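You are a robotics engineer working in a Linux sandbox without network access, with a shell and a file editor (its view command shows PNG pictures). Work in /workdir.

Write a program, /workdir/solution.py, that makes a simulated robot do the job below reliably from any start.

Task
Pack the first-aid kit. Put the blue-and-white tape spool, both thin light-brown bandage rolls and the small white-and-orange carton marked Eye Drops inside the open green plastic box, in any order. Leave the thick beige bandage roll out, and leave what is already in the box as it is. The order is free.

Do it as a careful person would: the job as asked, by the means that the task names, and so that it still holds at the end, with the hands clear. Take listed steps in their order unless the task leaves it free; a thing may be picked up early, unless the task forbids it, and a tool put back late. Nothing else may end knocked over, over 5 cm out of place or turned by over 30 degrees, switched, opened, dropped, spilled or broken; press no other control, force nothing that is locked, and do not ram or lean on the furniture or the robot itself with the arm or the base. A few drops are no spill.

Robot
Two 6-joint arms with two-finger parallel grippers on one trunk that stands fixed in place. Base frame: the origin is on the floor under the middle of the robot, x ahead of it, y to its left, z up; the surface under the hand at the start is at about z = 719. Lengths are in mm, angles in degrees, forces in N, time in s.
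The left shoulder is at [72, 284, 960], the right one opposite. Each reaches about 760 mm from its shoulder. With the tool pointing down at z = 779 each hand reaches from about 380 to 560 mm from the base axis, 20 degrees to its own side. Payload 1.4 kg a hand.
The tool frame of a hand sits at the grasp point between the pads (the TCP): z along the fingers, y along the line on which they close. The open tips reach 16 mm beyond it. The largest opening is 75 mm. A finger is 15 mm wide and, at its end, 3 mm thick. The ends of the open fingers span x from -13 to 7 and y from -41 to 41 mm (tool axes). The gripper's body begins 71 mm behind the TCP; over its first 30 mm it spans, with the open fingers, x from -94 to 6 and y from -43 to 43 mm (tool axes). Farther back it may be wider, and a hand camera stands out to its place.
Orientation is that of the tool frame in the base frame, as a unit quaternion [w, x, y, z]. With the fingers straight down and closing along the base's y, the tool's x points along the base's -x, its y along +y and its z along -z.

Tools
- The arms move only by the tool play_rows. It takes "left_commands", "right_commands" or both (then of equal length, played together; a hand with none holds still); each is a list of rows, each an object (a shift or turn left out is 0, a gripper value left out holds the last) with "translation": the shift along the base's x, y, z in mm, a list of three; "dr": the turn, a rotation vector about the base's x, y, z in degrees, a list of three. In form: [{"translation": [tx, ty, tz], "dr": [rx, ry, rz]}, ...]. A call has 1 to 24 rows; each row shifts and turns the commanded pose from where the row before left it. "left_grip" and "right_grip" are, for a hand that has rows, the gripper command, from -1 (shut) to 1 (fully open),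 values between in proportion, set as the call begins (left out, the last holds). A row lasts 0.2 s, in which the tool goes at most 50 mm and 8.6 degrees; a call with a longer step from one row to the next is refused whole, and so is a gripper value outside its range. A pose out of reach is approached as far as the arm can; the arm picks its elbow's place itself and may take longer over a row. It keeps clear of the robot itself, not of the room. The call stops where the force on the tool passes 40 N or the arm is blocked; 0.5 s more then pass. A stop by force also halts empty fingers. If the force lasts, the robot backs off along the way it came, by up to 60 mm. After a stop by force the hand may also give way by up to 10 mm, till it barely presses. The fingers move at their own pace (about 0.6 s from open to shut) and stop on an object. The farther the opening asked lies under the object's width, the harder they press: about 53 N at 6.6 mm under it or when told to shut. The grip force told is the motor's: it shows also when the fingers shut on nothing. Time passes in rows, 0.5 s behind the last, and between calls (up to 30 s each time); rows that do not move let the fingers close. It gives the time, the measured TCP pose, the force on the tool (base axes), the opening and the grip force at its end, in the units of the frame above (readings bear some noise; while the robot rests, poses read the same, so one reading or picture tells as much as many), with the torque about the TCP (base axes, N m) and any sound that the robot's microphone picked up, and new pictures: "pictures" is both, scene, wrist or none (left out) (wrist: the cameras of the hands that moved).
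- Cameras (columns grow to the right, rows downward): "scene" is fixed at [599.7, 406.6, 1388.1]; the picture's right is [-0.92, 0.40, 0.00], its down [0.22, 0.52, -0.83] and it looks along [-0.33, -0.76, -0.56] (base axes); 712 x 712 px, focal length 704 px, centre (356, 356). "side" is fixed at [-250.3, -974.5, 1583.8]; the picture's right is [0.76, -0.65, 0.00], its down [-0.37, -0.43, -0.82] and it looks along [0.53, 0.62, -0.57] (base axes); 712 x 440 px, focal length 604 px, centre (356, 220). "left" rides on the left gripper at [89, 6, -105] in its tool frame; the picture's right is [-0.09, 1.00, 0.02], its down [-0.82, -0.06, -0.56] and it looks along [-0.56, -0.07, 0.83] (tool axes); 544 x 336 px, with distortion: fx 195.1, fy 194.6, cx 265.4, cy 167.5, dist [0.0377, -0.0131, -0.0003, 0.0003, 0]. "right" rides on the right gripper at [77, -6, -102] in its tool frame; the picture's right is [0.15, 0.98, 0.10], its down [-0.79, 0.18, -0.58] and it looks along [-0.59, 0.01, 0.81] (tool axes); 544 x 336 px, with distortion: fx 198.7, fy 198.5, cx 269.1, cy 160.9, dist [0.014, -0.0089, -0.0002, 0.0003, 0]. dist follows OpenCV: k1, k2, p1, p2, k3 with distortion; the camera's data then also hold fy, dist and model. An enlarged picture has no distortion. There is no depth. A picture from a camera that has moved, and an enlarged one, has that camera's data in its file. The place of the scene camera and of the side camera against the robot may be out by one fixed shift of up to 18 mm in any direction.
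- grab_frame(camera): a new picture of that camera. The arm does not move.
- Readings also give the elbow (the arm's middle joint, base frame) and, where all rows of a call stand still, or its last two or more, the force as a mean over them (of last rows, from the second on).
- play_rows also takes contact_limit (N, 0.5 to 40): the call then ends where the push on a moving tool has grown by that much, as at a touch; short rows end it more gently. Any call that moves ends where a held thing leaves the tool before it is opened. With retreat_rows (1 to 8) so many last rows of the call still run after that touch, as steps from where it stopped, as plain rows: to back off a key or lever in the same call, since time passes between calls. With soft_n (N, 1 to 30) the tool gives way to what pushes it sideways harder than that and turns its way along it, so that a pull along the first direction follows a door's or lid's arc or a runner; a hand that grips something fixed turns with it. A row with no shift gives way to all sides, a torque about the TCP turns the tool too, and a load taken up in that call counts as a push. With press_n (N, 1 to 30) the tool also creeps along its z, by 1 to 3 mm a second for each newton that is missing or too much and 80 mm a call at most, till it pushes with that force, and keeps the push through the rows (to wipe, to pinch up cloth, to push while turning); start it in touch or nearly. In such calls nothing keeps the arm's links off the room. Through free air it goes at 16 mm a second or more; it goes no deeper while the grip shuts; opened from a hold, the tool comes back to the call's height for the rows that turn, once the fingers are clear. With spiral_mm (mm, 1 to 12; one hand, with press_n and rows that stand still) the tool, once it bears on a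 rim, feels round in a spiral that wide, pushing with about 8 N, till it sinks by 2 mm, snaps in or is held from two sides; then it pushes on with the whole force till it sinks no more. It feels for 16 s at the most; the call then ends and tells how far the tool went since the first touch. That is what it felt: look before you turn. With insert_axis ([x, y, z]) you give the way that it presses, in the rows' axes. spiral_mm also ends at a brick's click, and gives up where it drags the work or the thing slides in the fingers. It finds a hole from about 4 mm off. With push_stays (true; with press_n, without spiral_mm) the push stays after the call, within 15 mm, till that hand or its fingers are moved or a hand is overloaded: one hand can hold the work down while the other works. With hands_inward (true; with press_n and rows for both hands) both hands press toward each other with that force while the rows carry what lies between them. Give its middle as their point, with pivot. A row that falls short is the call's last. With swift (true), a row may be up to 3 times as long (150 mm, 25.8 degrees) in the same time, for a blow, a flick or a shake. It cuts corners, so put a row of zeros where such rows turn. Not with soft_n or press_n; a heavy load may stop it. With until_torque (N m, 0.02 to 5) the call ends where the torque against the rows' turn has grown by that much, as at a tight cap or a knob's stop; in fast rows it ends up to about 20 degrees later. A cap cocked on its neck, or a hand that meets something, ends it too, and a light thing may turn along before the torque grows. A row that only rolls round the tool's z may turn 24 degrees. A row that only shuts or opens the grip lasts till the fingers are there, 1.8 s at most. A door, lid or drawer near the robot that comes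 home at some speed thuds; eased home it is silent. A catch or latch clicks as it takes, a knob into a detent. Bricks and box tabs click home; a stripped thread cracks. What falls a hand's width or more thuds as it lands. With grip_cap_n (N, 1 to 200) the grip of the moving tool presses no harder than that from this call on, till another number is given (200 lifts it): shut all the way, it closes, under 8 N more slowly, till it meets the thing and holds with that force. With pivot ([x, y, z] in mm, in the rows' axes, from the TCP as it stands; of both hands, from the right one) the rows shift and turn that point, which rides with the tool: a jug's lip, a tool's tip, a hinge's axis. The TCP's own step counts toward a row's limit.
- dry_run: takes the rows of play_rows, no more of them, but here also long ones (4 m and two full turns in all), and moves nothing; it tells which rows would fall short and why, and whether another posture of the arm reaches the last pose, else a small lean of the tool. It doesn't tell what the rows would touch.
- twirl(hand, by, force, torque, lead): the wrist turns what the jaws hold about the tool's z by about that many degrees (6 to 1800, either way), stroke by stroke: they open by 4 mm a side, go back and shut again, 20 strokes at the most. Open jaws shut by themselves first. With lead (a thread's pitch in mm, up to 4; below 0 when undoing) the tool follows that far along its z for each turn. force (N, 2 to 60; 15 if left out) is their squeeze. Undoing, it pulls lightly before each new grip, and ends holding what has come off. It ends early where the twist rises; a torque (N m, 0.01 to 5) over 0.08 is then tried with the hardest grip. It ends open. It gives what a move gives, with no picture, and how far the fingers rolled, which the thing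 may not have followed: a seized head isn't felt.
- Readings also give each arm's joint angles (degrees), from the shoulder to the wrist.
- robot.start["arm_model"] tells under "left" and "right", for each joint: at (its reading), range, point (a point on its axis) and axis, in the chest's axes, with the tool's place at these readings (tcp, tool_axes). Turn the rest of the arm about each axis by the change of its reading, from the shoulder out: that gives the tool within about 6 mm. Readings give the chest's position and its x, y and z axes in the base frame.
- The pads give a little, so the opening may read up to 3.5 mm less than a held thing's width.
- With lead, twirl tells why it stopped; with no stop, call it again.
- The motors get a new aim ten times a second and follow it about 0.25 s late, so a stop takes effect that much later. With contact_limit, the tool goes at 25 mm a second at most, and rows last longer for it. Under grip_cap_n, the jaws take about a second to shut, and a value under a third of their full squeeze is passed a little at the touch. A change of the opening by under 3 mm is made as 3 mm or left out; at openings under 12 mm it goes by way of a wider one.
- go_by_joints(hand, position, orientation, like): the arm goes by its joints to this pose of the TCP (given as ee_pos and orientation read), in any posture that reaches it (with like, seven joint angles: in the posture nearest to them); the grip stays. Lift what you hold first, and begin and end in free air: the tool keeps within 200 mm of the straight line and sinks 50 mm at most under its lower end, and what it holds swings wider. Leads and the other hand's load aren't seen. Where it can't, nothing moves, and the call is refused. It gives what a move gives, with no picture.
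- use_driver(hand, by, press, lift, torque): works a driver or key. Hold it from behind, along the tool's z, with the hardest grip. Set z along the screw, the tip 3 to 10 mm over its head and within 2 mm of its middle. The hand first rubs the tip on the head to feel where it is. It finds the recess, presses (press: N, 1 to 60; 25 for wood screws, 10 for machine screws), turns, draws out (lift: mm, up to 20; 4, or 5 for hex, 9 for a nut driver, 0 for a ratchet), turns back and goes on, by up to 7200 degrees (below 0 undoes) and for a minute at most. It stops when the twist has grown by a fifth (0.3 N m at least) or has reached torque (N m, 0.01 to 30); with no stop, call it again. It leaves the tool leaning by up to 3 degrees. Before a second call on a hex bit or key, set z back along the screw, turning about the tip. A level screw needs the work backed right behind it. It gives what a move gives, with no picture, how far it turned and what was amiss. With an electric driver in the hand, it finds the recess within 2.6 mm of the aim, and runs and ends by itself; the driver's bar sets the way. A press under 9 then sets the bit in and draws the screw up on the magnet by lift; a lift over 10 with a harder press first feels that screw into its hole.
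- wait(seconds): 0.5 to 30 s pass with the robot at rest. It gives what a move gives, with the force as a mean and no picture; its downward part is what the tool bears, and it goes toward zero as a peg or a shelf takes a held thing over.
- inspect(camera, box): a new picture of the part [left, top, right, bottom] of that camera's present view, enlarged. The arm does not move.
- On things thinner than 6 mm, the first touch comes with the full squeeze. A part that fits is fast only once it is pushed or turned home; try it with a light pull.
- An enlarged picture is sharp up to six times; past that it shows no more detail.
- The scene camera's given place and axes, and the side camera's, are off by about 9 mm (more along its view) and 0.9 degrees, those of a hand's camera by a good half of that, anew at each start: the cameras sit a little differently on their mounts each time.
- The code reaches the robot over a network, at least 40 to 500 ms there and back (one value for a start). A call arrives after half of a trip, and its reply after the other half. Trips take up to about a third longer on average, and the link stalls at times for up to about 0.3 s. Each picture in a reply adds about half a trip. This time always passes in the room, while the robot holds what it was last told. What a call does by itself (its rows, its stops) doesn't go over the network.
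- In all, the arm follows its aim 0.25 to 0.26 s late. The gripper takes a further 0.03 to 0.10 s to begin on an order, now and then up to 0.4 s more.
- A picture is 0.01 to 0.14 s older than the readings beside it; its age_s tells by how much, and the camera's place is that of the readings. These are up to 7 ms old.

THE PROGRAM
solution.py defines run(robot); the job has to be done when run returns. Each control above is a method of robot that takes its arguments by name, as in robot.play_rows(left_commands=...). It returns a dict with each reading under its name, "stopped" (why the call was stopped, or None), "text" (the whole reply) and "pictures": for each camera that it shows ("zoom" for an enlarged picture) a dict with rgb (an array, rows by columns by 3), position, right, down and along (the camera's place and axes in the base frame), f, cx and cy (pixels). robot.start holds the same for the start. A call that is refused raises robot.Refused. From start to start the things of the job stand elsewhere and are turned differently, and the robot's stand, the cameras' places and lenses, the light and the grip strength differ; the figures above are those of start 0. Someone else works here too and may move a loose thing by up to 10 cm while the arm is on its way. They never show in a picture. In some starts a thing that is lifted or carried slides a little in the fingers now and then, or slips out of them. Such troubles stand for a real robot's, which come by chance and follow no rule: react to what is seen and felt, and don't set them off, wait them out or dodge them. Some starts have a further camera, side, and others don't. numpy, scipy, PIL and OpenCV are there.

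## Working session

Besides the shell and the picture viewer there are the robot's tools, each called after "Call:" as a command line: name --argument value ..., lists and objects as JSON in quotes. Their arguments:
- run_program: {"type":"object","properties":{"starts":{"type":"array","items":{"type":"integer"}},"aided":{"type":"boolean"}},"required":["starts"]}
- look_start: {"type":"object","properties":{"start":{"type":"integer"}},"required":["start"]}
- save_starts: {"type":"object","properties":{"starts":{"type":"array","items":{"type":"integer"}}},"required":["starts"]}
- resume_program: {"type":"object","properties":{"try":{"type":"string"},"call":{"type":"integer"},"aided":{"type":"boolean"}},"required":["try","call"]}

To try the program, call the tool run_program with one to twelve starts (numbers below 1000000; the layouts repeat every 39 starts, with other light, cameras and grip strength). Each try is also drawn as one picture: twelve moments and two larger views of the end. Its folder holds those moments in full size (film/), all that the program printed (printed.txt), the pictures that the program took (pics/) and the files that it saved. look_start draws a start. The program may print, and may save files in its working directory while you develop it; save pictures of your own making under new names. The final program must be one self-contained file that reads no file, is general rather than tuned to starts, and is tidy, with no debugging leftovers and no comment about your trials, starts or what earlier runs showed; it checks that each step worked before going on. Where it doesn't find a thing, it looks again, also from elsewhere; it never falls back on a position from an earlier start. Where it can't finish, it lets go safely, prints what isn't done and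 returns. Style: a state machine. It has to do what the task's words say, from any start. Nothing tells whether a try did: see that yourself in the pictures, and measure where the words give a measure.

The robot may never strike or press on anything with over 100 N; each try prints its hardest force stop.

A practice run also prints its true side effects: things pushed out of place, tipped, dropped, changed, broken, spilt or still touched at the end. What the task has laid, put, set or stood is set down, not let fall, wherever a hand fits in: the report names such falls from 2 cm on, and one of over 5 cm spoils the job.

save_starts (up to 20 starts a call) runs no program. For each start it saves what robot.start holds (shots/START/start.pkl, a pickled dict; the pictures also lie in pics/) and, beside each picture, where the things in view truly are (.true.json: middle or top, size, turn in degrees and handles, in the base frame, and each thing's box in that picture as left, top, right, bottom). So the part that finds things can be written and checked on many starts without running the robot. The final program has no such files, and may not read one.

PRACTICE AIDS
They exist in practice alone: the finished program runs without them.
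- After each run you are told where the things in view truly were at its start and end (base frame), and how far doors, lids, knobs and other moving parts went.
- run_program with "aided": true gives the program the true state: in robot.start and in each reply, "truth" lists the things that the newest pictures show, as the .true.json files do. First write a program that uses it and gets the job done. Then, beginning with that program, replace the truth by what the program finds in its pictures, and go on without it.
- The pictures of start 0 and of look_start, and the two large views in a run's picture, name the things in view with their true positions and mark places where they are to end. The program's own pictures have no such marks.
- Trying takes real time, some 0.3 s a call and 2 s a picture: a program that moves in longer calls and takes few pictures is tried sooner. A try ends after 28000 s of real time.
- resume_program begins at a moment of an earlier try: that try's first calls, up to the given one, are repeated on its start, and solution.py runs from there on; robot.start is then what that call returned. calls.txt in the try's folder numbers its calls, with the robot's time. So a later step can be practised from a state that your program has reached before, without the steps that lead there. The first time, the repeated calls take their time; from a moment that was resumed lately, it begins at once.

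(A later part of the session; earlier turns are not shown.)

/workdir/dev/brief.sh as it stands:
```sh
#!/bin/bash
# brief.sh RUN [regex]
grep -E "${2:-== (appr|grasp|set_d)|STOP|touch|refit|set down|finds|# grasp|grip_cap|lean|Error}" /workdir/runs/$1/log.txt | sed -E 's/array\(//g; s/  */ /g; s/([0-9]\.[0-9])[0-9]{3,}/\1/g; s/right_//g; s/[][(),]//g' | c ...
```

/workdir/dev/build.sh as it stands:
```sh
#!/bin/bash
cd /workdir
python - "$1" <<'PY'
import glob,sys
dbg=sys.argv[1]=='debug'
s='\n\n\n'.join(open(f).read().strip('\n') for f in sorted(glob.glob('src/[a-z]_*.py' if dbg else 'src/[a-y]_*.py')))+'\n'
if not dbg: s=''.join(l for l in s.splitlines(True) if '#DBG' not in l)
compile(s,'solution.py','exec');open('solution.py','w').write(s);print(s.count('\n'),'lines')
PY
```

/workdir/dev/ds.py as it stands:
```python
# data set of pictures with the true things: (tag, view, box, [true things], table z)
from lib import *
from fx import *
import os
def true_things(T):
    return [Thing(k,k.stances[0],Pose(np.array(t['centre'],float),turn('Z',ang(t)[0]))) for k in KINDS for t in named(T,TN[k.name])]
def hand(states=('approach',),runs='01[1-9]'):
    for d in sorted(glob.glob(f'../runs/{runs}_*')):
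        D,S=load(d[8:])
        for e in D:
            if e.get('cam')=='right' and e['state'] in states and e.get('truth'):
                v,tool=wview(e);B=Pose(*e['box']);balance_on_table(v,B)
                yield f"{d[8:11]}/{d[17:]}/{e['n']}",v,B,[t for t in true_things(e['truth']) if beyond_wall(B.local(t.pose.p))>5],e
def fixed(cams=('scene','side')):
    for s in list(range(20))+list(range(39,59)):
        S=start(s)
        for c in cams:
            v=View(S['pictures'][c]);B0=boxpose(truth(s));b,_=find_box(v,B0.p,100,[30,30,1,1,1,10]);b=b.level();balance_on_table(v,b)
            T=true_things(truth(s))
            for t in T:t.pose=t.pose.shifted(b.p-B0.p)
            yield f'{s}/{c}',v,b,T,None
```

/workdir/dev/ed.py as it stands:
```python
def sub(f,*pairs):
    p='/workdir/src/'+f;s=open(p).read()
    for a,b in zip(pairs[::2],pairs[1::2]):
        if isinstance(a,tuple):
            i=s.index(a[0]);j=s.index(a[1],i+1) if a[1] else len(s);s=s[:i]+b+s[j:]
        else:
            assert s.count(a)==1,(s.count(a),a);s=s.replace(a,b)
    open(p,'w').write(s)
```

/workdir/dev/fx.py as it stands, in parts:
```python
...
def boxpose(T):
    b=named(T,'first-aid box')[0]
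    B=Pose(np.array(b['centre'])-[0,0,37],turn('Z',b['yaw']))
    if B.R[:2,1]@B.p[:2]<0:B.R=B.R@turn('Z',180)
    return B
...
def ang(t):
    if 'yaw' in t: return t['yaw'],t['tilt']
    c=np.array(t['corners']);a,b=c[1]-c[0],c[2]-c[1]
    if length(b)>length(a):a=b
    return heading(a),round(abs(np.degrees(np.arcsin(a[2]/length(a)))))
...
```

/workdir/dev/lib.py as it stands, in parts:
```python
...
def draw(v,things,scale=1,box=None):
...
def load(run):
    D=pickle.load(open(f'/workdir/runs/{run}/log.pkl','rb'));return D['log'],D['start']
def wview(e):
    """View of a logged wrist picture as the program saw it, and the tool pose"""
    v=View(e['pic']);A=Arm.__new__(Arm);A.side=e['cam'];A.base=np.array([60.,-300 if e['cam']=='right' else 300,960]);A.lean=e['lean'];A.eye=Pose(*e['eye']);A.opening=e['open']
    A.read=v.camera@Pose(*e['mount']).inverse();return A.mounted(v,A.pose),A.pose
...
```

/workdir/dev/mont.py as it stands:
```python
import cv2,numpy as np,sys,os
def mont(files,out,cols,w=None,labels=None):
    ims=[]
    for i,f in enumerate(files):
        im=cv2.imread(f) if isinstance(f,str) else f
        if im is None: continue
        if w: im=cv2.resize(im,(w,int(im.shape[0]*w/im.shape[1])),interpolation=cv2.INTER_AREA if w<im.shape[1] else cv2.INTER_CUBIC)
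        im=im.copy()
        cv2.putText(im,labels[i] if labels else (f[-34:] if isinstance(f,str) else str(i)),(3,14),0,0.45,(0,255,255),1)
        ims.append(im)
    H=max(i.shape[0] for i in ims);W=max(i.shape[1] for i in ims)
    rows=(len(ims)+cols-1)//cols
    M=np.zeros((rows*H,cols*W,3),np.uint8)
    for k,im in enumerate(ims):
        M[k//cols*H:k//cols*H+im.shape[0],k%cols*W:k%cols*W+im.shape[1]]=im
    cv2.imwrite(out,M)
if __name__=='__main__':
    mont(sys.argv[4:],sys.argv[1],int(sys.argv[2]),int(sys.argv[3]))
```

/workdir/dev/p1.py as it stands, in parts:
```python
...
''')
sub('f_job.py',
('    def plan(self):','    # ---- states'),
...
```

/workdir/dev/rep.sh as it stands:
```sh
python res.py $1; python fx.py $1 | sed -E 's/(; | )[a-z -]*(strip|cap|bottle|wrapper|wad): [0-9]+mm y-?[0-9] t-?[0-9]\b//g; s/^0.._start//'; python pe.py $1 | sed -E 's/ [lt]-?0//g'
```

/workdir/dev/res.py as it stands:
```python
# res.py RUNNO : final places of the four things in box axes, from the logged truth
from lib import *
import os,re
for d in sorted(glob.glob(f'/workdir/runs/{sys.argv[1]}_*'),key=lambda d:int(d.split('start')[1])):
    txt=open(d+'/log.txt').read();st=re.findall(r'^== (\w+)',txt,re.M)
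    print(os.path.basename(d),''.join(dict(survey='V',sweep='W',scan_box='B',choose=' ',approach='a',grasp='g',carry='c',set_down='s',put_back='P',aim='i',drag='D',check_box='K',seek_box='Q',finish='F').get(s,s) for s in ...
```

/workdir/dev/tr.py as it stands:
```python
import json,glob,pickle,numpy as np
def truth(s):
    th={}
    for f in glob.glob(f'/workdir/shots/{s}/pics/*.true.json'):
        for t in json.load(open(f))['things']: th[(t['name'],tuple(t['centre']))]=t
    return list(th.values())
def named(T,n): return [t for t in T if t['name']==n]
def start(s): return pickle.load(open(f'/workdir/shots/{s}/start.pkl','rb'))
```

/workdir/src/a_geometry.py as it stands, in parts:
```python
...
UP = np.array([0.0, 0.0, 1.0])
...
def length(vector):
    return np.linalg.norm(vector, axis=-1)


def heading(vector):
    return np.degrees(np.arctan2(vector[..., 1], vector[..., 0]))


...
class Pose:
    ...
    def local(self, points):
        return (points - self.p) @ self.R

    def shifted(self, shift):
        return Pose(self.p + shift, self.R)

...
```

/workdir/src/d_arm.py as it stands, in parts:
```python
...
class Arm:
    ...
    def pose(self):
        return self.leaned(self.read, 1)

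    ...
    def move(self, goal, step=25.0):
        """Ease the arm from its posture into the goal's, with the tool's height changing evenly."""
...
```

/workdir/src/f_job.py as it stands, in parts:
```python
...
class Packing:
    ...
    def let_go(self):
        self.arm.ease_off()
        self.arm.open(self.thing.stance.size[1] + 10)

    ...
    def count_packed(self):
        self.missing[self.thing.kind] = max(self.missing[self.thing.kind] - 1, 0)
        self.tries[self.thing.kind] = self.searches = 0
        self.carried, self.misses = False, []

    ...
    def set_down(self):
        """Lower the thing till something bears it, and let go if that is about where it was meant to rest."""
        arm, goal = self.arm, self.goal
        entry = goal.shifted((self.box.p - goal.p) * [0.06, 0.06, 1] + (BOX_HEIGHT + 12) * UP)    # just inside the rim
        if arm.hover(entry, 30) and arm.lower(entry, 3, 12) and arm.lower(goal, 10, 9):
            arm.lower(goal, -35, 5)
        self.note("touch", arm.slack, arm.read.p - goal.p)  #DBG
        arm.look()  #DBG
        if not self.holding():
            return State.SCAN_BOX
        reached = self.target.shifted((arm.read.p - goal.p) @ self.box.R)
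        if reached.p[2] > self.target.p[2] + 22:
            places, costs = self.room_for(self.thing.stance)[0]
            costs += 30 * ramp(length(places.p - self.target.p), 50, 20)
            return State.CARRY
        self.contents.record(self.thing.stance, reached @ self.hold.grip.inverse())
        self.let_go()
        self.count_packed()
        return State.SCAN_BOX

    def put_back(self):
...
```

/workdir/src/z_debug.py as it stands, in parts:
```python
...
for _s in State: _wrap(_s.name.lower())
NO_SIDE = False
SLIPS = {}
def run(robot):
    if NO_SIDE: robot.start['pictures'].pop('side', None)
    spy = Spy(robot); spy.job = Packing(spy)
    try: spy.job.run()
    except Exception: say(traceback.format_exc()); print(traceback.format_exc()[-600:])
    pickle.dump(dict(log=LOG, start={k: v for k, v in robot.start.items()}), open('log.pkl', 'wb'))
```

```bash
cd /workdir/dev && python pe.py 019 | sed -E 's/ [lt]-?0//g' | cut -c1-330; cat pe.py | head -8; bash brief.sh 019_start58 '.' 150 | grep -A32 'carry tape' | grep -v cpu | tail -26
```

```text
start58 b(24,60,y70) e(-2,0,-3,y-0) T(4,-0,-5) | e(20,-20,y90 l-6) e(1,-4,-0,y2) T(4,-0,6) | b(-28,15,y100 l10) e(-2,-5,-2,y-1) T(3,-0,-1) | t(4,-80,y90 t12) e(-9,4,8) T(4,-2,-0)
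start86 b(16,65,y90) e(-2,-6,1,y0) T(-10,-1,9) | e(12,-30,y90) e(-2,-5,0,y2) T(4,-0,-0) | b(-28,20,y100 l10) e(-2,1,-1,y-1) T(3,0,-1) | t(4,-80,y90 t18) e(5,-4,-3) T(6,-1,-1)
start88 b(20,60,y70) e(4,-9,-1,y5) T(3,-1,2) | e(20,-15,y90 l-6) e(3,0,-0,y0) T(4,1,4) | b(-32,15,y100 l10) e(-7,1,-4,y-1) T(3,-1,-6) | t(4,-80,y90 t12) e(-9,5,-3) T(5,-1,-7)
start89 b(24,60,y60) e(4,-3,-3,y5) T(4,-0,1) | e(16,-30,y90) e(-2,-1,-0,y-1) T(3,-0,4) | b(-28,15,y100) e(-12,-1,-4,y0) T(3,-0,-5) | t(4,-80,y90 t12) e(-6,1,-2) T(5,-1,-2)
start90 b(16,65,y90) e(5,-1,1,y-1) T(3,-0,5) | e(12,-30,y90) e(-5,-2,-0,y3) T(2,0,-1) | b(-28,20,y100 l10) e(-7,3,-1,y-0) T(4,-0,-3) | t(4,-80,y90 t12) e(-0,-3,-2) T(5,-0,0)
start91 b(28,55,y70) e(-7,5,-3,y-2) T(4,-2,-4) | e(24,-35,y160 l-6) e(2,5,0,y1) T(2,-0,4) | b(-32,15,y100 l10) e(1,1,-4,y1) T(4,0,-2) | t(8,-80,y90 t18) e(-3,-2,-2) T(9,-1,-10)
start92 b(24,60,y70) e(7,-4,2,y-1) T(4,-1,7) | e(12,-30,y90) e(-4,-3,0,y2) T(1,-0,4) | b(-32,15,y100 l10) e(-1,7,-1,y0) T(6,-0,-3) | t(-0,-80,y90 t18) e(-10,4,0) T(5,-1,0)
start93 b(16,60,y80 l10) e(8,-3,-1,y-1) T(4,0,3) | e(16,-25,y90) e(-4,1,3,y4) T(5,1,4) | b(-32,15,y100 l20) e(-11,-0,-5,y5) T(5,0,-4) | t(-0,-80,y90 t12) e(-9,5,0) T(4,-1,0)
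start94 b(16,65,y130 l-10 t-6) e(-1,2,-1,y2) T(7,-1,6) | e(16,-25,y90) e(-4,1,0,y1) T(2,0,0) | b(-32,15,y100 l10) e(-7,1,-4,y2) T(5,0,-7) | t(4,-80,y90 t18) e(-13,1,-3) T(5,-1,0)
start97 b(24,60,y70) e(-2,-6,-2,y5) T(5,-1,7) | e(24,-35,y160 l-6) e(0,3,-1,y2) T(3,1,2) | b(-28,15,y100) e(-6,-3,-5,y-0) T(5,-0,-6) | t(4,-80,y90 t12) e(-7,3,-2) T(5,-0,-8)
b 20 median [-2.1 -0.7 -2.0  3.8 -0.2 -1.5] mad [ 7.0  3.6  1.7  1.2  0.5  5.6]
e 10 median [-1.8 -0.2 -0.0  3.2 -0.0  3.9] mad [ 3.6  3.3  0.0  1.5  0.4  2.0]
t 10 median [-7.7  2.2 -2.0  4.9 -1.0 -0.8] mad [ 2.6  3.3  1.5  0.4  0.7  1.8]
# pe.py RUNNO... : planned vs real place of each set-down (box axes; radial/tangential error)
from lib import *
from fx import *
import re
A=[]
for a in sys.argv[1:]:
 if a=='-q': continue
 for d in sorted(glob.glob(f'/workdir/runs/{a}*')):
 # refit 0.95 11.0 0.9 -3.4 -0.4 -0.3 0.5
== set_down tape spool
 172 r t=366.8 n=3 p= 512.2 -408.2 842.2 lag= 3.4 -3.9 11.4 F= 4.7 -1.4 -1.0 o=37.1 g=8.6 
 173 r t=368.9 n=7 p= 523.5 -409.6 825.5 lag=-12.0 1.2 22.1 F= 0.4 -0.1 0.9 o=37.1 g=7.6 
 174 r t=370.7 n=5 p= 521.3 -409.6 813.7 lag=-0.7 -0.5 5.9 F=-0.2 0.2 1.0 o=37.1 g=8.1 
 175 r t=372.5 n=5 p= 519.5 -409.8 798.4 lag=-0.9 -0.6 8.2 F=-1.4 0.5 1.2 o=37.1 g=8.3 
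 176 r t=373.9 n=3 p= 521.7 -410.0 795.4 lag=-2.0 -0.9 -1.0 F=-6.1 0.2 0.0 o=37.1 g=7.8 
 177 r t=375.5 n=4 p= 523.8 -408.8 789.9 lag=-1.2 -2.5 3.1 F=-0.4 -0.4 1.7 o=37.1 g=7.9 
 178 r t=377.1 n=4 p= 525.6 -410.1 785.0 lag=-5.5 1.8 -1.7 F=0.1 0.2 2.5 o=37.4 g=9.2 
 179 r t=378.7 n=4 p= 526.8 -410.9 776.7 lag=-10.2 4.5 -3.2 F=-0.8 -0.3 3.3 o=37.4 g=8.2 
 180 r t=380.3 n=4 p= 525.2 -410.4 764.6 lag=-7.6 3.8 -0.1 F=-3.9 -0.3 2.3 o=37.4 g=8.6 
 181 r t=381.9 n=4 p= 523.3 -409.6 758.0 lag=-6.2 3.7 -2.9 F=-1.8 -0.3 1.8 o=37.4 g=8.3 
 182 r t=383.3 n=3 p= 522.8 -408.9 755.1 lag=-8.6 5.9 -5.9 F=-4.8 -0.9 3.4 o=37.4 g=8.6 
 183 r t=384.6 n=3 p= 523.0 -408.5 755.0 lag= -9.9 7.6 -11.2 F=-2.2 -0.6 5.2 o=37.4 g=8.8 
 184 r t=386.0 n=3 p= 524.7 -410.0 754.0 lag=-12.0 10.6 -15.5 F=-5.9 -1.3 5.4 o=37.4 g=9.0 
 # touch 8.0  3.6 -3.3 -0.4
 185 picture right
 186 r t=388.0 n=4 p= 524.6 -409.9 753.9 lag=-11.7 10.4 -20.4 F=-0.9 -1.0 2.2 o=37.1 g=8.4 
 187 r t=389.2 n=1 p= 519.8 -405.1 752.0 lag=-7.5 5.7 -6.0 F=-0.5 0.1 0.5 o=49.3 g=0.1 grip=0.31 
== scan_box tape spool
 188 r t=392.4 n=12 p= 490.1 -397.7 845.6 lag= 22.2 -1.7 -99.6 F= 2.1 -0.3 -2.4 o=49.3 g=0.1 
 189 r t=397.9 n=24 p= 604.2 -449.9 905.1 lag=-113.4 53.8 -51.5 F=-10.5 0.9 -1.6 o=49.3 g=0.1 
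 190 r t=399.7 n=5 p= 618.5 -450.5 910.3 lag=-14.5 2.9 -8.5 F=-8.3 1.3 -0.9 o=49.3 g=0.0 
 191 r t=400.9 n=1 p= 619.5 -450.3 909.8 lag=-1.2 2.4 -4.2 F=0.0 0.1 0.8 o=74.9 g=0.1 grip=1.00 
 192 picture right
 # sight 0.95 -6.2 9.2 -6.2  0.8 0.6 -0.5
```

```bash
cd /workdir/dev && python - <<'E'
from ed import sub
sub('f_job.py','''        self.let_go()
        self.count_packed()
''','''        self.let_go()
        arm.move(entry.shifted(10 * UP), step=8)
        self.count_packed()
''')
E
cat > e64.py <<'E'
from lib import *
from fx import *
for d in sorted(glob.glob('../runs/01[5-9]_*')):
    D,S=load(d[8:]);W=[(e['n'],e['state'],named(e['truth'],'cotton wool wad')[0]) for e in D if e.get('truth') and named(e['truth'],'cotton wool wad')]
    if not W: continue
    a,b=W[0][2],W[-1][2];m=length(np.array(a['centre'])-b['centre'])
    if m>2.5: print(d[8:],round(m),np.round(ang(a)),np.round(ang(b)),a.get('yaw'),b.get('yaw'))
print(a,boxpose(S['truth']).local(np.array(a['centre'])))
E
python e64.py; grep -n "def ang" -A8 fx.py
```

```text
015_start52 4 [ 125.0    0.0] [ 134.0    0.0] None None
016_start58 4 [ 122.0    0.0] [ 126.0    0.0] None None
018_start58 6 [ 122.0    0.0] [ 150.0    0.0] None None
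018_start87 4 [ 127.0    1.0] [ 141.0    1.0] None None
019_start58 6 [ 122.0    0.0] [ 131.0    3.0] None None
019_start91 9 [ 125.0    0.0] [ 160.0    3.0] None None
019_start97 10 [ 121.0    0.0] [ 134.0    0.0] None None
{'name': 'cotton wool wad', 'centre': [615.0, -387.0, 723.0], 'corners': [[640.0, -410.0, 720.0], [606.0, -353.0, 720.0], [591.0, -360.0, 730.0], [623.0, -420.0, 720.0]], 'top_z': 735.0} [-83.1 -37.7   9.0]
15:def ang(t):
16-    if 'yaw' in t: return t['yaw'],t['tilt']
17-    c=np.array(t['corners']);a,b=c[1]-c[0],c[2]-c[1]
18-    if length(b)>length(a):a=b
19-    return heading(a),round(abs(np.degrees(np.arcsin(a[2]/length(a)))))
20-if __name__=='__main__':
21-  for d in sorted(glob.glob(f'/workdir/runs/{sys.argv[1]}*'),key=lambda d:(d[:18],int(d.split('start')[1]))):
22-    if not os.path.exists(d+'/log.pkl'):continue
23-    L=pickle.load(open(d+'/log.pkl','rb'));E=[e for e in [L['start']]+L['log'] if e.get('truth')]
```

```bash
cd /workdir/dev && cat > e65.py <<'E'
from lib import *
from fx import *
ims=[];lab=[]
for run in sys.argv[1:]:
    D,S=load(run)
    for e in D:
        if e.get('cam')=='right' and e['kind']=='tape spool' and e['state'] in('approach','aim','carry'):
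            v,tool=wview(e);B=boxpose(S['truth']);w=named(e['truth'],'cotton wool wad');t=named(e['truth'],'tape spool')
            print(run,e['n'],e['state'],w and B.local(np.array(w[0]['corners'])).round().astype(int).tolist(),B.local(np.array(t[0]['centre'])))
            if e['state']=='aim':
                print('  tool axes in box',(B.R.T@tool.R).T.round(2).tolist(),'grip',e['grip'][0]);ims.append(draw(v,[],1));lab.append(run)
mont(ims,'/workdir/view/a.png',3,None,lab)
E
python e65.py 019_start91 019_start97 019_start58; bash brief.sh 019_start91 '.' 150 | grep -A22 'aim tape' | grep -v cpu | tail -18
```

```text
019_start91 154 approach [[-87, -4, 6], [-98, -70, 6], [-83, -73, 17], [-67, -8, 6]] [-129.4  -36.1   13.0]
019_start91 159 aim [[-87, -4, 6], [-98, -70, 6], [-83, -73, 17], [-67, -8, 6]] [-129.4  -36.1   13.0]
  tool axes in box [[-0.1, -0.77, -0.63], [-0.98, -0.02, 0.17], [-0.15, 0.64, -0.76]] grip [-6.0  0.0 15.1]
019_start91 176 carry [[-86, 4, 18], [-103, -5, 14], [-74, -67, 18], [-66, -62, 19]] [  9.2 -87.0 136.0]
019_start97 157 approach [[-87, -4, 6], [-99, -69, 6], [-83, -74, 16], [-68, -8, 6]] [-127.3  -35.1   13.0]
019_start97 162 aim [[-87, -4, 6], [-99, -69, 6], [-83, -74, 16], [-68, -8, 6]] [-127.3  -35.1   13.0]
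  tool axes in box [[0.01, -0.71, -0.71], [-1.0, -0.01, -0.0], [-0.01, 0.71, -0.71]] grip [-6.4  0.0  6.5]
019_start97 175 carry [[-67, 1, 6], [-87, 1, 6], [-83, -65, 6], [-67, -66, 16]] [  7.6 -98.0 142.0]
019_start58 151 approach [[-87, -4, 6], [-98, -70, 6], [-82, -73, 16], [-68, -8, 6]] [-125.8  -35.0   13.0]
019_start58 156 aim [[-87, -4, 6], [-98, -70, 6], [-82, -73, 16], [-68, -8, 6]] [-125.8  -35.0   13.0]
  tool axes in box [[0.06, -0.74, -0.67], [-1.0, -0.08, -0.0], [-0.05, 0.67, -0.74]] grip [-6.2  0.0  6.8]
019_start58 171 carry [[-91, -4, 12], [-91, -72, 16], [-82, -71, 20], [-74, -3, 22]] [  8.9 -96.5 140.0]
 158 r t=366.1 n=7 p= 701.3 -247.9 788.7 lag=-3.2 -1.8 23.9 F=-7.1 -0.2 1.4 o=74.8 g=0.1 
 159 picture right
 # refine 1.0 -0.5 -6.1 3.3  1.0 1.1 -0.0
 # grasp 103 39.0 48.0  704.1 -254.0 746.5 144.0 34.0 47.0 512.0
== grasp tape spool
 160 r t=369.6 n=1 p= 702.8 -247.8 786.9 lag=-1.0 -2.2 -2.0 F=2.2 1.4 0.4 o=56.7 g=0.1 grip=0.47 
 161 r t=371.5 n=5 p= 700.0 -256.5 786.9 lag= 1.8 6.5 -2.0 F=-6.9 -2.2 -0.7 o=56.7 g=0.0 
 162 r t=373.0 n=3 p= 703.8 -254.8 793.5 lag=-1.3 -0.3 -0.8 F= 5.7 0.7 -0.8 o=56.7 g=0.1 
 163 r t=374.7 n=4 p= 707.9 -253.4 793.5 lag=-2.9 0.3 3.0 F=-7.5 -1.9 1.9 o=56.7 g=0.0 
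 164 r t=376.4 n=4 p= 702.7 -254.7 777.8 lag=2.7 2.3 9.9 F=0.4 0.0 0.0 o=56.7 g=0.0 
 165 r t=378.2 n=4 p= 704.9 -253.0 772.6 lag=-2.3 0.2 4.8 F= 8.6 0.8 -1.1 o=56.7 g=0.1 
 166 r t=379.9 n=4 p= 705.2 -253.6 766.2 lag=-1.6 1.3 2.7 F= 7.6 1.5 -0.6 o=56.7 g=0.1 
 167 r t=381.6 n=4 p= 703.0 -254.5 753.9 lag=0.0 1.5 5.7 F=3.1 1.5 0.5 o=56.7 g=0.1 
 168 r t=383.3 n=4 p= 704.6 -253.8 750.9 lag=-2.3 0.6 -0.9 F=-6.6 -1.5 1.6 o=56.7 g=0.0 
 169 r t=384.8 n=3 p= 706.0 -253.7 749.8 lag=-3.5 0.8 -5.8 F=4.0 0.7 1.1 o=56.7 g=0.1 
 170 r t=386.3 n=3 p= 707.1 -253.6 748.5 lag=-5.2 0.5 -8.6 F=-6.7 -1.2 3.2 o=56.7 g=0.0 
 171 r t=387.9 n=3 p= 708.3 -253.6 748.0 lag= -6.5 0.5 -10.7 F=-7.8 -1.4 2.1 o=56.7 g=0.1 
 172 r t=389.3 n=3 p= 708.1 -253.4 745.3 lag= -6.4 0.3 -10.0 F=1.3 0.6 0.4 o=56.7 g=0.1 
```

View /workdir/view/a.png

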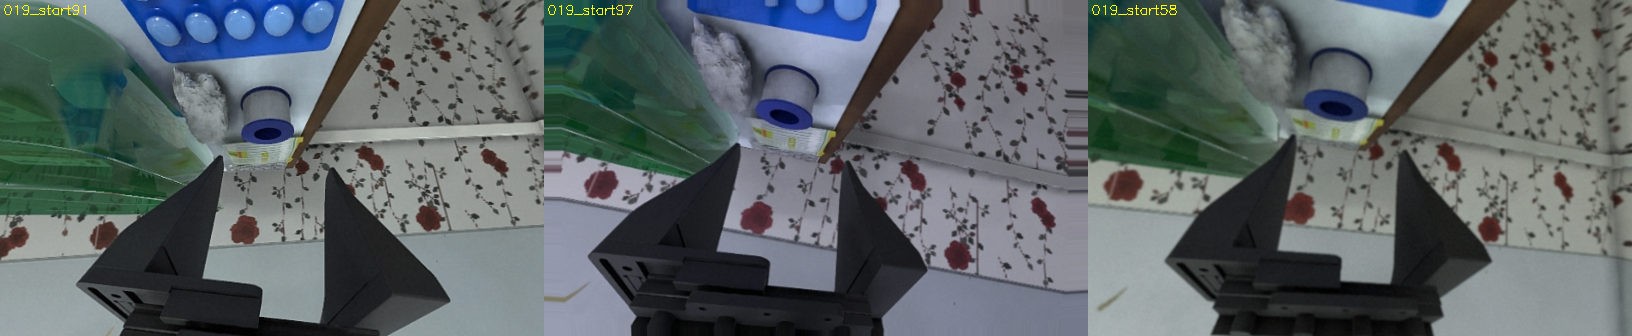

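```bash
cd /workdir/dev && python - <<'E'
from lib import *
from fx import *
from ds import true_things
for s in range(20):
    T=truth(s);B=boxpose(T);P=np.array([B.p]+[t.pose.p for t in true_things(T)])
    print(s,B.p[:2].astype(int),round(heading(B.R[:,1])),'carton',P[1,:2].astype(int),'R',round(length(P-[60,-300,960]).max()),'L',round(length(P-[60,300,960]).max()),np.round(start(s)['right_ee_pos']),np.round(start(s)['left_ee_pos']))
E
```

```text
0 [ 542 -437] -47 carton [ 343 -101] R 610 L 913 [ 283.0 -358.0  983.0] [269.0 -41.0 986.0]
1 [ 587 -453] -48 carton [ 254 -202] R 666 L 949 [ 242.0 -310.0  986.0] [ 304.0  298.0  986.0]
2 [ 478   13] 52 carton [ 236 -338] R 571 L 696 [ 332.0 -212.0  992.0] [ 267.0   59.0  992.0]
3 [ 570 -387] -45 carton [ 374 -228] R 637 L 886 [ 261.0 -296.0  992.0] [272.0 -17.0 995.0]
4 [ 643 -351] -40 carton [463 -67] R 690 L 907 [ 344.0 -336.0  981.0] [ 274.0    7.0  982.0]
5 [ 591 -375] -43 carton [ 354 -253] R 650 L 890 [ 311.0 -333.0  989.0] [ 271.0    3.0  990.0]
6 [ 605 -428] -48 carton [ 506 -161] R 672 L 941 [ 291.0 -366.0  983.0] [ 272.0    8.0  984.0]
7 [ 598 -379] -42 carton [313 -28] R 647 L 900 [ 294.0 -263.0 1014.0] [ 273.0   18.0  982.0]
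8 [ 649 -366] -38 carton [ 372 -273] R 690 L 920 [ 297.0 -354.0 1010.0] [ 274.0    2.0  990.0]
9 [ 624 -364] -43 carton [ 430 -172] R 686 L 902 [ 280.0 -277.0  991.0] [ 271.0   12.0  994.0]
10 [ 635 -375] -42 carton [ 318 -115] R 712 L 921 [ 283.0 -276.0 1004.0] [ 273.0   20.0  977.0]
11 [ 596 -405] -42 carton [ 304 -101] R 657 L 919 [ 317.0 -420.0 1018.0] [272.0 -13.0 983.0]
12 [ 633 -338] -38 carton [350 -27] R 691 L 890 [ 307.0 -246.0 1033.0] [ 270.0   41.0  989.0]
13 [ 640 -372] -45 carton [357  -7] R 686 L 919 [ 309.0 -245.0  986.0] [ 271.0   14.0  988.0]
14 [ 603 -435] -50 carton [ 376 -104] R 689 L 945 [ 270.0 -288.0  982.0] [272.0  -5.0 984.0]
15 [ 659 -261] -38 carton [447 -57] R 740 L 855 [ 316.0 -235.0  984.0] [ 267.0   61.0  984.0]
16 [ 600 -354] -44 carton [512 -51] R 675 L 883 [ 311.0 -242.0 1006.0] [ 270.0   47.0  979.0]
17 [ 647 -387] -42 carton [541 -53] R 708 L 934 [ 290.0 -267.0 1031.0] [ 271.0   41.0  988.0]
18 [ 617 -440] -48 carton [ 474 -119] R 681 L 954 [ 331.0 -337.0  994.0] [272.0  -0.0 996.0]
19 [ 577 -470] -49 carton [ 367 -287] R 636 L 960 [ 322.0 -358.0  979.0] [ 274.0    1.0  980.0]
```

```bash
cd /workdir/dev && python - <<'E'
from ed import sub
sub('z_debug.py','''    if NO_SIDE: robot''','''    spool = [t for t in robot.start.get('truth', []) if t['name'] == 'first-aid box']
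    if ODD and spool[0]['centre'][1] > -100: globals()['sorted'] = lambda arms, key: (max(arms, key=lambda a: a.outward), min(arms, key=lambda a: a.outward))
    elif ODD:
        for c in ('scene', 'side'): robot.start['pictures'][c]['rgb'] = robot.start['pictures'][c]['rgb'].mean(-1, keepdims=True).repeat(3, -1).astype(np.uint8)
    if NO_SIDE: robot''','NO_SIDE = False','NO_SIDE = True\nODD = True')
E
bash build.sh debug
```

```text
1522 lines
```

Call:
run_program --starts '[119,95,96]' --aided true

```text
start 119: the program ran to its end; ended at 394 s after 172 calls; force stops 0; side effects: none; picture: runs/020_start119/film.png
truly, at the start (base frame, mm): tape spool middle [340.0, 92.0, 741.0], turned 174.0 degrees; first-aid box middle [478.0, 13.0, 765.0], turned -38.0 degrees; bandage roll middle [247.0, -74.0, 740.0]; bandage roll middle [346.0, -117.0, 739.0]; eye drop carton middle [236.0, -338.0, 743.0], turned 17.0 degrees; tablet strip middle [316.0, -5.0, 730.0], turned 56.0 degrees; cotton wool wad middle [389.0, 35.0, 736.0]; short tablet strip middle [395.0, 0.0, 747.0], turned 142.0 degrees; bottle cap middle [393.0, -25.0, 743.0], turned 52.0 degrees; cotton bud pouch middle [416.0, 139.0, 735.0]; cut tablet strip middle [424.0, -8.0, 733.0], turned -38.0 degrees; antiseptic bottle middle [470.0, 58.0, 746.0], turned -37.0 degrees; antiseptic bottle middle [427.0, -51.0, 743.0], turned 52.0 degrees; vitamin strip middle [475.0, -13.0, 734.0], turned -37.0 degrees; bottle cap middle [506.0, 105.0, 746.0], turned -37.0 degrees; empty foil wrapper middle [504.0, -4.0, 737.0], its own corners [[480.0, -25.0, 737.0], [508.0, -36.0, 737.0], [529.0, 18.0, 736.0], [501.0, 29.0, 736.0]], 100% lying open
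truly, at the end (base frame, mm): tape spool middle [461.0, 38.0, 774.0], turned -102.0 degrees; first-aid box middle [477.0, 15.0, 765.0], turned -37.0 degrees; bandage roll middle [504.0, 14.0, 749.0]; bandage roll middle [540.0, 75.0, 745.0]; eye drop carton middle [236.0, -338.0, 743.0], turned 17.0 degrees; tablet strip middle [316.0, -5.0, 730.0], turned 56.0 degrees; cotton wool wad middle [389.0, 35.0, 736.0]; short tablet strip middle [393.0, 1.0, 747.0], turned 143.0 degrees; bottle cap middle [392.0, -24.0, 743.0], turned 53.0 degrees; cotton bud pouch middle [416.0, 139.0, 735.0]; cut tablet strip middle [423.0, -7.0, 733.0], turned -37.0 degrees; antiseptic bottle middle [468.0, 59.0, 746.0], turned -37.0 degrees; antiseptic bottle middle [427.0, -50.0, 743.0], turned 53.0 degrees; vitamin strip middle [474.0, -12.0, 734.0], turned -37.0 degrees; bottle cap middle [503.0, 106.0, 746.0], turned -37.0 degrees; foil tablet strip middle [476.0, 197.0, 731.0], turned -40.0 degrees
Not packed: 1 x eye-drop carton

start 95: the program ran to its end; ended at 438 s after 213 calls; force stops 0; side effects: none; picture: runs/020_start95/film.png
truly, at the start (base frame, mm): tape spool middle [730.0, -250.0, 736.0], turned 84.0 degrees; first-aid box middle [647.0, -387.0, 760.0], turned -132.0 degrees; bandage roll middle [579.0, -150.0, 736.0]; bandage roll middle [529.0, -246.0, 735.0]; eye drop carton middle [541.0, -53.0, 738.0], turned 105.0 degrees; plaster pack middle [482.0, -407.0, 729.0], turned -139.0 degrees; tablet strip middle [489.0, -415.0, 737.0], turned -138.0 degrees; antiseptic bottle middle [587.0, -332.0, 739.0], turned -42.0 degrees; tube cap middle [516.0, -501.0, 734.0], turned -37.0 degrees; ointment tube middle [539.0, -469.0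, 729.0], turned -37.0 degrees; medicine spoon middle [590.0, -405.0, 730.0], turned -131.0 degrees; short tablet strip middle [641.0, -303.0, 742.0], turned 47.0 degrees; cut tablet strip middle [631.0, -332.0, 729.0], turned -132.0 degrees
truly, at the end (base frame, mm): tape spool middle [581.0, -316.0, 769.0], turned 46.0 degrees; first-aid box middle [650.0, -384.0, 760.0], turned -134.0 degrees; bandage roll middle [678.0, -442.0, 743.0]; bandage roll middle [685.0, -366.0, 768.0]; eye drop carton middle [617.0, -374.0, 747.0], turned -41.0 degrees; plaster pack middle [482.0, -407.0, 729.0], turned -139.0 degrees; tablet strip middle [489.0, -415.0, 737.0], turned -138.0 degrees; antiseptic bottle middle [590.0, -327.0, 739.0], turned -43.0 degrees; tube cap middle [516.0, -501.0, 734.0], turned -37.0 degrees; ointment tube middle [539.0, -469.0, 729.0], turned -37.0 degrees; medicine spoon middle [591.0, -401.0, 730.0], turned -132.0 degrees; short tablet strip middle [645.0, -299.0, 742.0], turned 48.0 degrees; cut tablet strip middle [633.0, -329.0, 729.0], turned -133.0 degrees

start 96: the program ran to its end; ended at 458 s after 222 calls; force stops 0; side effects: none; picture: runs/020_start96/film.png
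truly, at the start (base frame, mm): tape spool middle [705.0, -298.0, 743.0], turned -45.0 degrees; first-aid box middle [617.0, -440.0, 767.0], turned -138.0 degrees; bandage roll middle [570.0, -198.0, 742.0]; bandage roll middle [512.0, -288.0, 742.0]; eye drop carton middle [474.0, -119.0, 745.0], turned -110.0 degrees; plaster pack middle [455.0, -454.0, 735.0], turned -132.0 degrees; tablet strip middle [462.0, -462.0, 743.0], turned -132.0 degrees; antiseptic bottle middle [562.0, -379.0, 745.0], turned -48.0 degrees; left bench drawer middle [217.0, -319.0, 600.0], slid to 0.0 (shut 0.0, open 330.0); tube cap middle [476.0, -541.0, 741.0], turned -42.0 degrees; ointment tube middle [502.0, -512.0, 736.0], turned -42.0 degrees; medicine spoon middle [558.0, -453.0, 736.0], turned -136.0 degrees; short tablet strip middle [618.0, -356.0, 749.0], turned 42.0 degrees; cut tablet strip middle [605.0, -383.0, 735.0], turned -138.0 degrees; vitamin strip middle [592.0, -432.0, 736.0], turned -137.0 degrees; tablet strip middle [627.0, -277.0, 732.0], turned -44.0 degrees
truly, at the end (base frame, mm): tape spool middle [557.0, -373.0, 770.0], turned -65.0 degrees; first-aid box middle [617.0, -439.0, 767.0], turned -137.0 degrees; bandage roll middle [649.0, -436.0, 776.0]; bandage roll middle [656.0, -500.0, 749.0]; eye drop carton middle [594.0, -445.0, 754.0], turned 131.0 degrees; plaster pack middle [455.0, -454.0, 735.0], turned -132.0 degrees; tablet strip middle [462.0, -462.0, 743.0], turned -132.0 degrees; antiseptic bottle middle [562.0, -378.0, 745.0], turned -47.0 degrees; left bench drawer middle [217.0, -319.0, 600.0], slid to 0.0 (shut 0.0, open 330.0); tube cap middle [476.0, -541.0, 741.0], turned -42.0 degrees; ointment tube middle [502.0, -512.0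, 736.0], turned -42.0 degrees; medicine spoon middle [559.0, -452.0, 736.0], turned -136.0 degrees; short tablet strip middle [619.0, -355.0, 749.0], turned 42.0 degrees; cut tablet strip middle [606.0, -383.0, 735.0], turned -137.0 degrees; vitamin strip middle [594.0, -432.0, 736.0], turned -137.0 degrees; tablet strip middle [627.0, -277.0, 732.0], turned -44.0 degrees
truly, parts that move: left bench drawer slides from 0 (shut) to 330 (open) mm: 0 at the start, 0 to 0 on the way, 0 at the end
```

```bash
cd /workdir/dev && sed -i 's/; python pe.py.*//' rep.sh && bash rep.sh 020
```

```text
020_start95 VQVKB aigcsB aigcsB aigcsB aaigcsB V F 
020_start96 VQVKB V aigcsB aigcsB V aigcsB aigcsB V F 
020_start119 VKB aigcsB a V a a W aigcsB aaigcsB V a a W V F 
95 band(-37,13,45)y108t0 band(22,60,20)y130t1 eye (16,-31,24)y93t0 tape(-1,-97,46)y0t83 | first-aid box: 4mm y-2 t0; medicine spoon: 4mm y-1 t0; antiseptic bottle: 119mm y89 t0
96 band(-25,20,46)y102t1 band(13,71,19)y145t1 eye (21,-11,24)y88t0 tape(-1,-89,40)y72t6 | antiseptic bottle: 120mm y-88 t0
119 band(14,86,17)y173t0 band(22,15,21)y101t4 eye (20,-427,15)y54t0 OUT! tape(-27,9,46)y115t4 |; empty foil wrapper: 8mm y-23 t1
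```

```bash
cd /workdir/dev && bash brief.sh 020_start95 '.' 150 | grep -A42 'carry tape' | grep -v cpu | grep -B12 -A9 touch; cat > e66.py <<'E'
from lib import *
from fx import *
ims=[];lab=[]
for run in sys.argv[1:]:
    D,S=load(run);k=0
    for e in D:
        if e.get('cam')=='right' and e['kind']=='tape spool' and e['state'] in('carry','set_down','scan_box') and k<3:
            k+=1;v,tool=wview(e);B=boxpose(e['truth']);t=named(e['truth'],'tape spool')
            print(run,e['n'],e['state'],t and (B.local(np.array(t[0]['centre'])),t[0]['tilt']),B.p,heading(B.R[:,0]).round(),'tool',B.local(tool.p),(B.R.T@tool.R)[:,2].round(2).tolist(),e['open']);ims.append(draw(v,[],1));lab.append(run)
mont(ims,'/workdir/view/a.png',3,None,lab)
E
python e66.py 020_start95 019_start58
```

```text
 190 r t=392.9 n=9 p= 586.8 -332.8 864.1 lag=144.4 76.9 4.3 F= 5.9 0.8 -0.6 o=35.0 g=11.8 
 191 picture right
 # refit 0.86 5.0 0.5 1.7 -0.3 -1.0 -0.3
== set_down tape spool
 192 r t=394.8 n=4 p= 574.8 -332.7 857.3 lag=12.1 -0.4 11.1 F= 8.3 0.6 -1.1 o=35.0 g=11.5 
 193 r t=396.1 n=3 p= 576.6 -332.5 857.9 lag=-0.5 0.6 4.5 F= 4.4 -0.5 -0.5 o=35.0 g=11.6 
 194 r t=398.1 n=7 p= 587.9 -331.4 844.7 lag=-9.2 0.1 18.5 F= 0.0 -1.1 1.5 o=35.0 g=11.6 
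 195 r t=399.8 n=5 p= 586.3 -332.1 829.0 lag=1.2 1.5 6.5 F=3.6 0.0 1.8 o=35.0 g=10.7 
 196 r t=401.5 n=5 p= 587.0 -331.9 818.1 lag=-1.4 1.1 3.7 F=-5.4 -1.4 1.5 o=35.0 g=11.3 
 197 r t=402.8 n=3 p= 589.0 -332.9 816.8 lag=-2.7 2.5 -7.7 F=-2.6 -0.8 2.4 o=35.0 g=11.8 
 198 r t=404.1 n=3 p= 592.4 -333.4 814.1 lag= -5.7 3.2 -10.6 F=-1.4 -0.7 2.5 o=34.3 g=7.5 
 199 r t=406.7 n=3 p= 586.9 -331.6 803.2 lag=-0.3 1.9 -4.4 F= 3.6 -0.7 -1.3 o=16.4 g=0.1 STOP stopped in row 3 right hand: the held thing left the too
 # touch 8.72  2.0 -3.4 22.3
 200 picture right
== scan_box tape spool
 201 r t=409.2 n=8 p= 569.2 -332.1 859.4 lag= 17.7 0.5 -56.2 F=-0.4 0.4 -2.2 o=0.0 g=43.8 
 202 r t=415.0 n=24 p= 626.4 -420.1 897.8 lag=-55.3 88.1 -29.4 F= 4.9 -2.3 -0.3 o=0.0 g=43.2 
 203 r t=416.7 n=5 p= 628.4 -432.7 898.9 lag=-2.9 11.4 -5.4 F=-10.3 5.7 -1.3 o=0.0 g=43.6 
 204 r t=418.8 n=1 p= 629.0 -432.0 900.3 lag=-0.1 -1.7 -4.9 F= 0.0 -0.3 0.3 o=74.9 g=0.1 grip=1.00 
 205 picture right
 # sight 0.98 -5.2 -0.9 -1.6 -0.1 0.6 -0.2
 206 r t=422.2 n=7 p= 600.9 -410.3 888.8 lag= 28.0 -23.4 6.6 F= 8.9 -4.7 -1.4 o=74.9 g=0.0 
020_start95 191 carry (array([   6.4, -100.7,  132.0]), 15) [ 650.0 -385.0  723.0] -133.0 tool [  4.6 -82.0 140.9] [-0.02, 0.58, -0.82] 35.0
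020_start95 200 set_down (array([ -1.0, -96.9,  46.0]), 83) [ 650.0 -384.0  723.0] -134.0 tool [  5.6 -82.1  79.7] [-0.04, 0.59, -0.81] 16.4
020_start95 205 scan_box (array([ -1.0, -96.9,  46.0]), 83) [ 650.0 -384.0  723.0] -134.0 tool [  49.1   18.4  177.4] [-0.53, 0.12, -0.84] 74.9
019_start58 171 carry (array([  8.9, -96.5, 140.0]), 13) [ 577.0 -470.0  714.0] -139.0 tool [  5.9 -85.0 134.4] [-0.01, 0.5, -0.86] 37.1
019_start58 185 set_down (array([  4.7, -87.6,  51.0]), 54) [ 573.0 -467.0  714.0] -139.0 tool [ -1.1 -74.8  40.0] [-0.02, 0.53, -0.85] 37.4
019_start58 192 scan_box (array([  5.6, -89.6,  51.0]), 50) [ 573.0 -467.0  714.0] -139.0 tool [-46.6  17.7 195.8] [-0.21, 0.52, -0.83] 74.9
```

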